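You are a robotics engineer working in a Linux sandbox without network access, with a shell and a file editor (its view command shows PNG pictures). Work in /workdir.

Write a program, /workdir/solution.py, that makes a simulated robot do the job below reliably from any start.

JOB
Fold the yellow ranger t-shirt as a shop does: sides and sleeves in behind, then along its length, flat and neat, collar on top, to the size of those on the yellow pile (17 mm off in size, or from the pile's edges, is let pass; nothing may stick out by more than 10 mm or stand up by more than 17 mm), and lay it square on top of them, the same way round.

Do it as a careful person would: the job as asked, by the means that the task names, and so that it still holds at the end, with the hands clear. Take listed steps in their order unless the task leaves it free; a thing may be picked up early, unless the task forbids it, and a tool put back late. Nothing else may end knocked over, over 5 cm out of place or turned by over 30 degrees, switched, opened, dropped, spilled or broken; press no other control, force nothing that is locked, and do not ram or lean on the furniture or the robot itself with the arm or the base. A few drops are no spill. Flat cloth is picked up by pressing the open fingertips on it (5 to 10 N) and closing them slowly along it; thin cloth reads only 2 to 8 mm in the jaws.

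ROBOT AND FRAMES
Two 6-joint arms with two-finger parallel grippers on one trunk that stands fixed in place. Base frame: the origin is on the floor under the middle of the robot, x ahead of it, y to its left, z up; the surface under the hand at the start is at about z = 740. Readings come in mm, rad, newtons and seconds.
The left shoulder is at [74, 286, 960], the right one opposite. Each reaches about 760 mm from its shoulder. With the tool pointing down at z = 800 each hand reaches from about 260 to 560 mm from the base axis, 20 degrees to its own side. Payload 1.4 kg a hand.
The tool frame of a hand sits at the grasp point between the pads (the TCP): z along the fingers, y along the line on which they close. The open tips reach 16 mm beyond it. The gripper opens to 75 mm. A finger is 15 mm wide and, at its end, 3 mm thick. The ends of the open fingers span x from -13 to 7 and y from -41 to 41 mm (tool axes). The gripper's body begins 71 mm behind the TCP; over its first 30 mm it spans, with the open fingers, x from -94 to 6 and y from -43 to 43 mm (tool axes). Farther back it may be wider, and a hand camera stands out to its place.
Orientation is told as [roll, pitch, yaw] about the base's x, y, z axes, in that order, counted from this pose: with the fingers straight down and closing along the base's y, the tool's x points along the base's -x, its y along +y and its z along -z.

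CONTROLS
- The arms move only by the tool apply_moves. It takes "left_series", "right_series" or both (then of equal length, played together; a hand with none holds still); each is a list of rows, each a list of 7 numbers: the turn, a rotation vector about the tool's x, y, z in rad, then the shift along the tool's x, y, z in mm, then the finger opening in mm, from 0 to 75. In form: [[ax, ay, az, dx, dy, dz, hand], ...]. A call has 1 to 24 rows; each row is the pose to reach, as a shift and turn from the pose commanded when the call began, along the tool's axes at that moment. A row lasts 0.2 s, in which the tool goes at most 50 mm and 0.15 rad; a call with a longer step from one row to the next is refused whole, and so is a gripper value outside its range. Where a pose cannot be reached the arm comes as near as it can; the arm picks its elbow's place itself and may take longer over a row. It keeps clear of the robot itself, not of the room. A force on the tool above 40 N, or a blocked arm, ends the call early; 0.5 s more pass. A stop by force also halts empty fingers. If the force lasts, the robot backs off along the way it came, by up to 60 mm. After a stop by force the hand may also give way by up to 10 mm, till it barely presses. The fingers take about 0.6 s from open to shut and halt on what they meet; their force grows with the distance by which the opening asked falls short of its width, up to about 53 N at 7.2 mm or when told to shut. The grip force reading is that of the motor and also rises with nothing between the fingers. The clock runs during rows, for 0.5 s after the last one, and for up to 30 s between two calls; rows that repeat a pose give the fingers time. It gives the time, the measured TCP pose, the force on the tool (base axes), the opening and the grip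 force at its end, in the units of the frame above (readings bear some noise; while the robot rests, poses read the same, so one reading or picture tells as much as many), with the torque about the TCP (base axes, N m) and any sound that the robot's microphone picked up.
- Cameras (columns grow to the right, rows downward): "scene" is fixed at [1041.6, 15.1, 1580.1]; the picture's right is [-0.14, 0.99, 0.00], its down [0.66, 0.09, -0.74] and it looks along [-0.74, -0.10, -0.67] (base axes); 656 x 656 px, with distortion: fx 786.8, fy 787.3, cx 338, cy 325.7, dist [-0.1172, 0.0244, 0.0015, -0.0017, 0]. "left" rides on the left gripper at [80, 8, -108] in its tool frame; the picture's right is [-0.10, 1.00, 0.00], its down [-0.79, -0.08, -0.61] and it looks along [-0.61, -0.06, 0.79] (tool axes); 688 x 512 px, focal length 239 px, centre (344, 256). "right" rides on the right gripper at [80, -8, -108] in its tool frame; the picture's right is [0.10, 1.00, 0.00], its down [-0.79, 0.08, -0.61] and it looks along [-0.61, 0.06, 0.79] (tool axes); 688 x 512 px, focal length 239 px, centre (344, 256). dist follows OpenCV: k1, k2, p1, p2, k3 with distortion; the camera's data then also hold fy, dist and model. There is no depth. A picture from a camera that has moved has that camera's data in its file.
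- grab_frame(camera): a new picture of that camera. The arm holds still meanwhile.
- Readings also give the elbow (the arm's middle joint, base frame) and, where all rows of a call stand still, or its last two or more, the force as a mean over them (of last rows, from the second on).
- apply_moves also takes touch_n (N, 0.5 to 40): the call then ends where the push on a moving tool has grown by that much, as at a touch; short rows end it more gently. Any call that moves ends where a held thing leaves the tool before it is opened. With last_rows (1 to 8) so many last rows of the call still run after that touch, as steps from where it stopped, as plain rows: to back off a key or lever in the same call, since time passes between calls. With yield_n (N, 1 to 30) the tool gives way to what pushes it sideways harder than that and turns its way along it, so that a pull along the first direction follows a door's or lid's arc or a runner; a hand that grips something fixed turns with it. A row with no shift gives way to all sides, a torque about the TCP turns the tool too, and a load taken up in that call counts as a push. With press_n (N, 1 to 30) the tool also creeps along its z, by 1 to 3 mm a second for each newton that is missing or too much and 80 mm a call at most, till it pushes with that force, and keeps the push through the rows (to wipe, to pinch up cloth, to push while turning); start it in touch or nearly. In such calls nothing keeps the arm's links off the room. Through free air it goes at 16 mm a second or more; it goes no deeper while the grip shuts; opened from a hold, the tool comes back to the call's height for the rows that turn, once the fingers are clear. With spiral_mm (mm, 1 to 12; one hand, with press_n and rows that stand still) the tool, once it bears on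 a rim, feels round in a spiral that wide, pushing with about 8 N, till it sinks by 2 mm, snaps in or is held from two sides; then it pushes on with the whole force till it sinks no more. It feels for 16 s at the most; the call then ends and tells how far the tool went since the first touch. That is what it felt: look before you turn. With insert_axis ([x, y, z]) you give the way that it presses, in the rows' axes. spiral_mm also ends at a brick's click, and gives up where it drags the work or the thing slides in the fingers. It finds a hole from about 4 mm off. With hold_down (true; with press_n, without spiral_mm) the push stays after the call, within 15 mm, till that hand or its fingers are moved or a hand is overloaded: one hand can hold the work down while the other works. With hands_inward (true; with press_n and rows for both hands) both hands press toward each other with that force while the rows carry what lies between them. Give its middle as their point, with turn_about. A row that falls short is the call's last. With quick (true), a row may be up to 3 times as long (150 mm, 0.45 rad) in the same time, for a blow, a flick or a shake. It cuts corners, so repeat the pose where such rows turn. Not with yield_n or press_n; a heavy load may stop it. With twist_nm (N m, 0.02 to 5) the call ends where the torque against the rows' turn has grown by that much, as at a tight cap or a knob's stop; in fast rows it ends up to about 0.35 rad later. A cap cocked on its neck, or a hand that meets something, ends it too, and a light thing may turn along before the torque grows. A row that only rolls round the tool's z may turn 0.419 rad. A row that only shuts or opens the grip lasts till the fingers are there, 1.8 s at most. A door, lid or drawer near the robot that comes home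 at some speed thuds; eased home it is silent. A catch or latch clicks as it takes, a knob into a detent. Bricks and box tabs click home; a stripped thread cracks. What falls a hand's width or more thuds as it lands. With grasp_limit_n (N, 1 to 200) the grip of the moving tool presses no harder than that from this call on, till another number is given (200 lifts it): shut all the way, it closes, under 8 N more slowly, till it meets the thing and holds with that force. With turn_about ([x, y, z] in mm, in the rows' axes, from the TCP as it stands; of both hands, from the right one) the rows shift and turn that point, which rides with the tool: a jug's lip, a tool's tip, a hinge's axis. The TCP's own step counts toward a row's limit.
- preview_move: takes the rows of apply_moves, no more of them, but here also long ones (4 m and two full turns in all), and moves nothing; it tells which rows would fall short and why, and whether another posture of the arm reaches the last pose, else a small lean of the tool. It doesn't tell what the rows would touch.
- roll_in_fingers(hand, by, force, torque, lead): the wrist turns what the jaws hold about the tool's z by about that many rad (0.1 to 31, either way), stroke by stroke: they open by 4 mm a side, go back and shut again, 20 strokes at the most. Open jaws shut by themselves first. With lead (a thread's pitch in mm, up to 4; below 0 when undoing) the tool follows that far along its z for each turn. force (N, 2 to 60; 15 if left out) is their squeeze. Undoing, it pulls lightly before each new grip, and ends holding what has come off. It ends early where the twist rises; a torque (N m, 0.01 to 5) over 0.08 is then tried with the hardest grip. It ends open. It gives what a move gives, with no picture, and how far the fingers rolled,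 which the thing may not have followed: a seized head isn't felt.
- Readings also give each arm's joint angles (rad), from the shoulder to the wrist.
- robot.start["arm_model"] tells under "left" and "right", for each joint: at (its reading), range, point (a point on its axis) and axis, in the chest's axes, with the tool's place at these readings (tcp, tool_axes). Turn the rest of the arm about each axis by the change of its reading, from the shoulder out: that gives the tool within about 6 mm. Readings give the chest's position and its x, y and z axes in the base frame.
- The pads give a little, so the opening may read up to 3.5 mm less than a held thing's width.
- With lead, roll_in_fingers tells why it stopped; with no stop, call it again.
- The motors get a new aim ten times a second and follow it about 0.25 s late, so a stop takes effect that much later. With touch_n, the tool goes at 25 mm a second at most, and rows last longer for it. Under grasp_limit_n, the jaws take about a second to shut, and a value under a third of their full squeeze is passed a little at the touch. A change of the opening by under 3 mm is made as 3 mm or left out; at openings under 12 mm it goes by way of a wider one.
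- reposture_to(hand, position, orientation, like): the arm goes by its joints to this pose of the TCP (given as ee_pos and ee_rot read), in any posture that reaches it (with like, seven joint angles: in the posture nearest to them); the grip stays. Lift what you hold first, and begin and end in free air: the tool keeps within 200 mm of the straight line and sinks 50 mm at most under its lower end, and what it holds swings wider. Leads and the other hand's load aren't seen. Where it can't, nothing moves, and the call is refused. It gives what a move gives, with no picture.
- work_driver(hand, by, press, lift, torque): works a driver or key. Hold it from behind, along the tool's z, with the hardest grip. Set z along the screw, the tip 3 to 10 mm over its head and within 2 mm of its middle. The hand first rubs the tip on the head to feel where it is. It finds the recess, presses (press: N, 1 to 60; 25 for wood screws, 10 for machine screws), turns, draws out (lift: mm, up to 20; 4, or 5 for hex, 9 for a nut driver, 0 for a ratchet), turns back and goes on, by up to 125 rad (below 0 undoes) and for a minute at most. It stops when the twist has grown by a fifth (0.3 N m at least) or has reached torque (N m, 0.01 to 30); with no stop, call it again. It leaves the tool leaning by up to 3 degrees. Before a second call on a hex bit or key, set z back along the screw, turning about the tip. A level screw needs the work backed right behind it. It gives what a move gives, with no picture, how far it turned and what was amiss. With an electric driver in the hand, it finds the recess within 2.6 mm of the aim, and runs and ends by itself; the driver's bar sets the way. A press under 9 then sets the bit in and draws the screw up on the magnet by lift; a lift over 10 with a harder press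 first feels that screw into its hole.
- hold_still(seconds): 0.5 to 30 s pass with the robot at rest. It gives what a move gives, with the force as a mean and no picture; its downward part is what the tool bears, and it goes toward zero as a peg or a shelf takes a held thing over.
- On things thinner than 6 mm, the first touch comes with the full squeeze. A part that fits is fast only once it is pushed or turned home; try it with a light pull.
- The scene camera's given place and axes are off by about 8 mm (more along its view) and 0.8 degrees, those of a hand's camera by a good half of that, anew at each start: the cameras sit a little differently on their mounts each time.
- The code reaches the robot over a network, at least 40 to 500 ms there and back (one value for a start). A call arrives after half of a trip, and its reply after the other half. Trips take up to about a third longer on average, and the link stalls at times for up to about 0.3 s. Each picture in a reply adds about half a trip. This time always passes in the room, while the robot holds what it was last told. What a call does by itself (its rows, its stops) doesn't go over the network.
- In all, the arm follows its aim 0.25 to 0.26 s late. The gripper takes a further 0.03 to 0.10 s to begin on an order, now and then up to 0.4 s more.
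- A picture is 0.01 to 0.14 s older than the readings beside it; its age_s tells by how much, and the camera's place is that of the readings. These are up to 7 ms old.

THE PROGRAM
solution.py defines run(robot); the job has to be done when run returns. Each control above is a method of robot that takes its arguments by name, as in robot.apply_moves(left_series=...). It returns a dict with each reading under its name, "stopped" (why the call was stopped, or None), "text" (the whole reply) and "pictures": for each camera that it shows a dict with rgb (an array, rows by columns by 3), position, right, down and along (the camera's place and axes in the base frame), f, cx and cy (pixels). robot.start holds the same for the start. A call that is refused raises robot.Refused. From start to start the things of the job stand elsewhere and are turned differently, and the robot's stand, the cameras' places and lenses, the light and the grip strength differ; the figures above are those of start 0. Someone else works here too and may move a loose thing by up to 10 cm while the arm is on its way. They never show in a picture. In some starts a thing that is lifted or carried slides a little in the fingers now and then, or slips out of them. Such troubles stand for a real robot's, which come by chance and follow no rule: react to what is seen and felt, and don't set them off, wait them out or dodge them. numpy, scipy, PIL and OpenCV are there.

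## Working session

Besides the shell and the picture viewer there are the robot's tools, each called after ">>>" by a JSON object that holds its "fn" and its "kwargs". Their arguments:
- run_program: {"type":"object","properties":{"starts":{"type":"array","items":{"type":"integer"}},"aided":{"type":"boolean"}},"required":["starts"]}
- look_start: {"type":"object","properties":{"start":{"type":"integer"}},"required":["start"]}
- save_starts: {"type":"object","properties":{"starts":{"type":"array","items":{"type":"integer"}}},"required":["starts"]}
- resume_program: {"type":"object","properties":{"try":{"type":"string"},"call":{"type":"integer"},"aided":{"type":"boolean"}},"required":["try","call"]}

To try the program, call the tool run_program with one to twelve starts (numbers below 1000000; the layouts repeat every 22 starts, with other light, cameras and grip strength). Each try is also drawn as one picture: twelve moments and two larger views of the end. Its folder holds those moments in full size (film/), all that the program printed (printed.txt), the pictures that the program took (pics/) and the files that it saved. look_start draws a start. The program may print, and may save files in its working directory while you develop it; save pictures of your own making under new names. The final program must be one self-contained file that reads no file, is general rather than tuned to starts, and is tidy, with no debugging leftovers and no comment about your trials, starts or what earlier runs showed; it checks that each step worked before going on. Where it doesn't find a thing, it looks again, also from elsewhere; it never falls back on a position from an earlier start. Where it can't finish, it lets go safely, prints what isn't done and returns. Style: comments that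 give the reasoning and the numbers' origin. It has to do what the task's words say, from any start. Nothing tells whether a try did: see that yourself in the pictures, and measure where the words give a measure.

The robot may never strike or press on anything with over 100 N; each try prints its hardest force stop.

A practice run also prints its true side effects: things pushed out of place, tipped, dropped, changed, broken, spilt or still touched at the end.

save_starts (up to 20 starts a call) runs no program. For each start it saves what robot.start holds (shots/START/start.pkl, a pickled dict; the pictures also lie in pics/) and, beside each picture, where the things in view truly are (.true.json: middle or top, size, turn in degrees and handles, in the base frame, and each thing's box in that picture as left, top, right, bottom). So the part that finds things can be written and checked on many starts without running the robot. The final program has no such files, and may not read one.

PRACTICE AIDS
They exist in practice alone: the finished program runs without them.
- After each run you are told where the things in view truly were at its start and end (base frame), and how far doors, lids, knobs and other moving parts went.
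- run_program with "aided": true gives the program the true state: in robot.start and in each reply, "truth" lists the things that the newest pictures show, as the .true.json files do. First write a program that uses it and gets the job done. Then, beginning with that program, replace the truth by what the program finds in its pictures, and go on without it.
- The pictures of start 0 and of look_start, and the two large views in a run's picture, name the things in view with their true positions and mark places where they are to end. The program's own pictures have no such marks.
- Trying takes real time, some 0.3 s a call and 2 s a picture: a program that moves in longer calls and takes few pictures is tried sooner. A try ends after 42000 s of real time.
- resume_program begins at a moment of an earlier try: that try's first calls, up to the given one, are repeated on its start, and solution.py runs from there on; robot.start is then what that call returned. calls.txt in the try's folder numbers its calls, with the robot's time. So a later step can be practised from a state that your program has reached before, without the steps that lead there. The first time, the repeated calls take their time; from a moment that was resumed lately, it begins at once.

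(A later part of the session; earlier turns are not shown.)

```bash
cd /workdir; for d in runs/033*; do echo == $d; grep -h "PILE\|stopped\|PATH\|Error\|Failed:\|REFUSED\|PLAN\|PUSH" $d/log.txt | cut -c12-150 | sed 's/\.0//g; s/\], /] /g'; done
```

```text
== runs/033_start4488
 PILE home (356,-583 -32) (6, -4, 3) (1, -5, 2)
 PUSH (351,-591 -29.5) (357,-351 6.5) a 26 way [90.  0.] to 1 lean [0. 0.]
 PILE dock (370,-349 6) (5, 1, 2) (-7, -2, 1)
 PLAN (357,-351 6.5) seen (363,-357 8.1)
 PUSH (363,-357 8.1) (351,-591 -29.5) a -3 way [90.  0.] to 1 lean [0. 0.]
 PILE end (354,-576 -32) (5, 0, 1) (-1, -2, 0)
 PLAN (351,-591 -29.5) seen (349,-580 -31)
== runs/033_start4489
 PILE home (365,-487 28) (6, -4, 2) (-2, 1, 1)
 PUSH (359,-491 29.2) (366,-351 5.2) a -55 way [90.  0.] to 1 lean [0. 0.]
 PILE dock (368,-354 6) (7, 1, 2) (-5, -2, 1)
 PLAN (366,-351 5.2) seen (358,-361 7.6)
 PUSH (358,-361 7.6) (359,-491 29.2) a 3 way [-90.  40.] to 1 lean [  5. -40.]
 PILE end (396,-458 27) (8, -1, 1) (-1, 3, 0)
 PLAN (359,-491 29.2) seen (391,-460 27.6)
 PUSH (391,-460 27.6) (359,-491 29.2) a 55 way [-90.  40.] to 1 lean [ 19. -35.]
 PILE end (396,-459 27) (8, -1, 1) (-1, 3, 0)
 PLAN (359,-491 29.2) seen (391,-461 27.8)
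 PUSH (391,-461 27.8) (359,-491 29.2) a 55 way [-90.  40.] to 1 lean [ 19. -35.]
 PILE end (397,-460 27) (6, -1, 1) (-1, 3, 0)
 PLAN (359,-491 29.2) seen (392,-462 27.5)
== runs/033_start4493
 PILE home (335,-499 13) (5, -7, 3) (-6, -8, 2)
 PUSH (324,-513 14.3) (328,-353 2.3) a -33 way [90.  0.] to 1 lean [0. 0.]
 PILE dock (338,-352 4) (7, 2, 1) (-5, -1, 0)
 PLAN (328,-353 2.3) seen (325,-359 4.4)
 PUSH (325,-359 4.4) (324,-513 14.3) a 1 way [90.  0.] to 0.75 lean [0. 0.]
 PILE end (336,-454 10) (6, 0, 0) (-7, -5, 0)
 PLAN (322,-475 11.9) seen (323,-469 9.7)
 PUSH (323,-469 9.7) (324,-513 14.3) a -2 way [-90.  40.] to 1 lean [  7. -39.]
 PILE end (342,-485 12) (6, -1, 1) (-6, -5, 0)
 PLAN (324,-513 14.3) seen (330,-500 12.5)
== runs/033_start4497
 PILE home (503,-491 -24) (7, -7, 3) (-1, -6, 2)
 PUSH (491,-494 -21.7) (490,-234 2.3) a 19 way [90.  0.] to 1 lean [ 4. -3.]
 PILE dock (513,-243 3) (5, 1, 0) (-8, 0, 0)
 PLAN (490,-234 2.3) seen (497,-243 4)
 PUSH (497,-243 4) (491,-494 -21.7) a -9 way [90.  0.] to 1 lean [0. 0.]
 PILE end (500,-471 -22) (6, -3, -2) (-2, -5, -2)
 PLAN (491,-494 -21.7) seen (490,-474 -23.4)
== runs/033_start4503
 PILE home (393,-612 18) (5, -7, 2) (-6, -4, 1)
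 PUSH (381,-626 19.2) (365,-346 7.2) a -30 way [90.  0.] to 1 lean [ 12. -17.]
 PILE dock (367,-344 8) (8, 0, 0) (-5, -3, -1)
 PLAN (365,-346 7.2) seen (358,-355 8.2)
 PUSH (358,-355 8.2) (381,-626 19.2) a 2 way [-90.  40.] to 1 lean [  6. -40.]
 PILE end (427,-581 18) (7, -2, 0) (-4, -3, 1)
 PLAN (381,-626 19.2) seen (419,-591 19.4)
 PUSH (419,-591 19.4) (381,-626 19.2) a 55 way [-90.  40.] to 1 lean [ 13. -38.]
 PILE end (424,-597 21) (6, -3, 0) (-4, -3, 0)
 PLAN (381,-626 19.2) seen (415,-606 21.9)
 PUSH (415,-606 21.9) (381,-626 19.2) a 55 way [-90.  40.] to 1 lean [ 15. -37.]
 PILE end (422,-602 22) (6, -4, 0) (-4, -2, 0)
 PLAN (381,-626 19.2) seen (413,-610 22.7)
== runs/033_start4507
 PILE home (503,-487 -33) (5, -5, 2) (0, -5, 1)
 PUSH (493,-492 -31.3) (508,-232 4.7) a 24 way [90.  0.] to 1 lean [0. 0.]
 PILE dock (524,-232 5) (5, 2, 1) (-7, -2, 0)
 PLAN (508,-232 4.7) seen (510,-240 5.8)
 PUSH (510,-240 5.8) (493,-492 -31.3) a -6 way [90.  0.] to 1 lean [0. 0.]
 PILE end (499,-463 -31) (6, -4, -1) (-1, -5, -2)
 PLAN (493,-492 -31.3) seen (490,-470 -32.7)
== runs/033_start4508
 PILE home (498,-554 -15) (7, -7, 3) (-4, 1, 2)
 PUSH (483,-557 -13.5) (445,-300 10.5) a 19 way [90.  0.] to 1 lean [10. -9.]
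 PILE dock (482,-324 1) (0, 24, 6) (-14, 21, 5)
 PLAN (445,-300 10.5) seen (458,-310 4.3)
 PUSH (458,-310 4.3) (483,-557 -13.5) a -17 way [90.  0.] to 1 lean [0. 0.]
 PILE end (491,-539 -9) (6, -8, -5) (-4, -2, -6)
 PLAN (483,-557 -13.5) seen (478,-545 -16.1)
```

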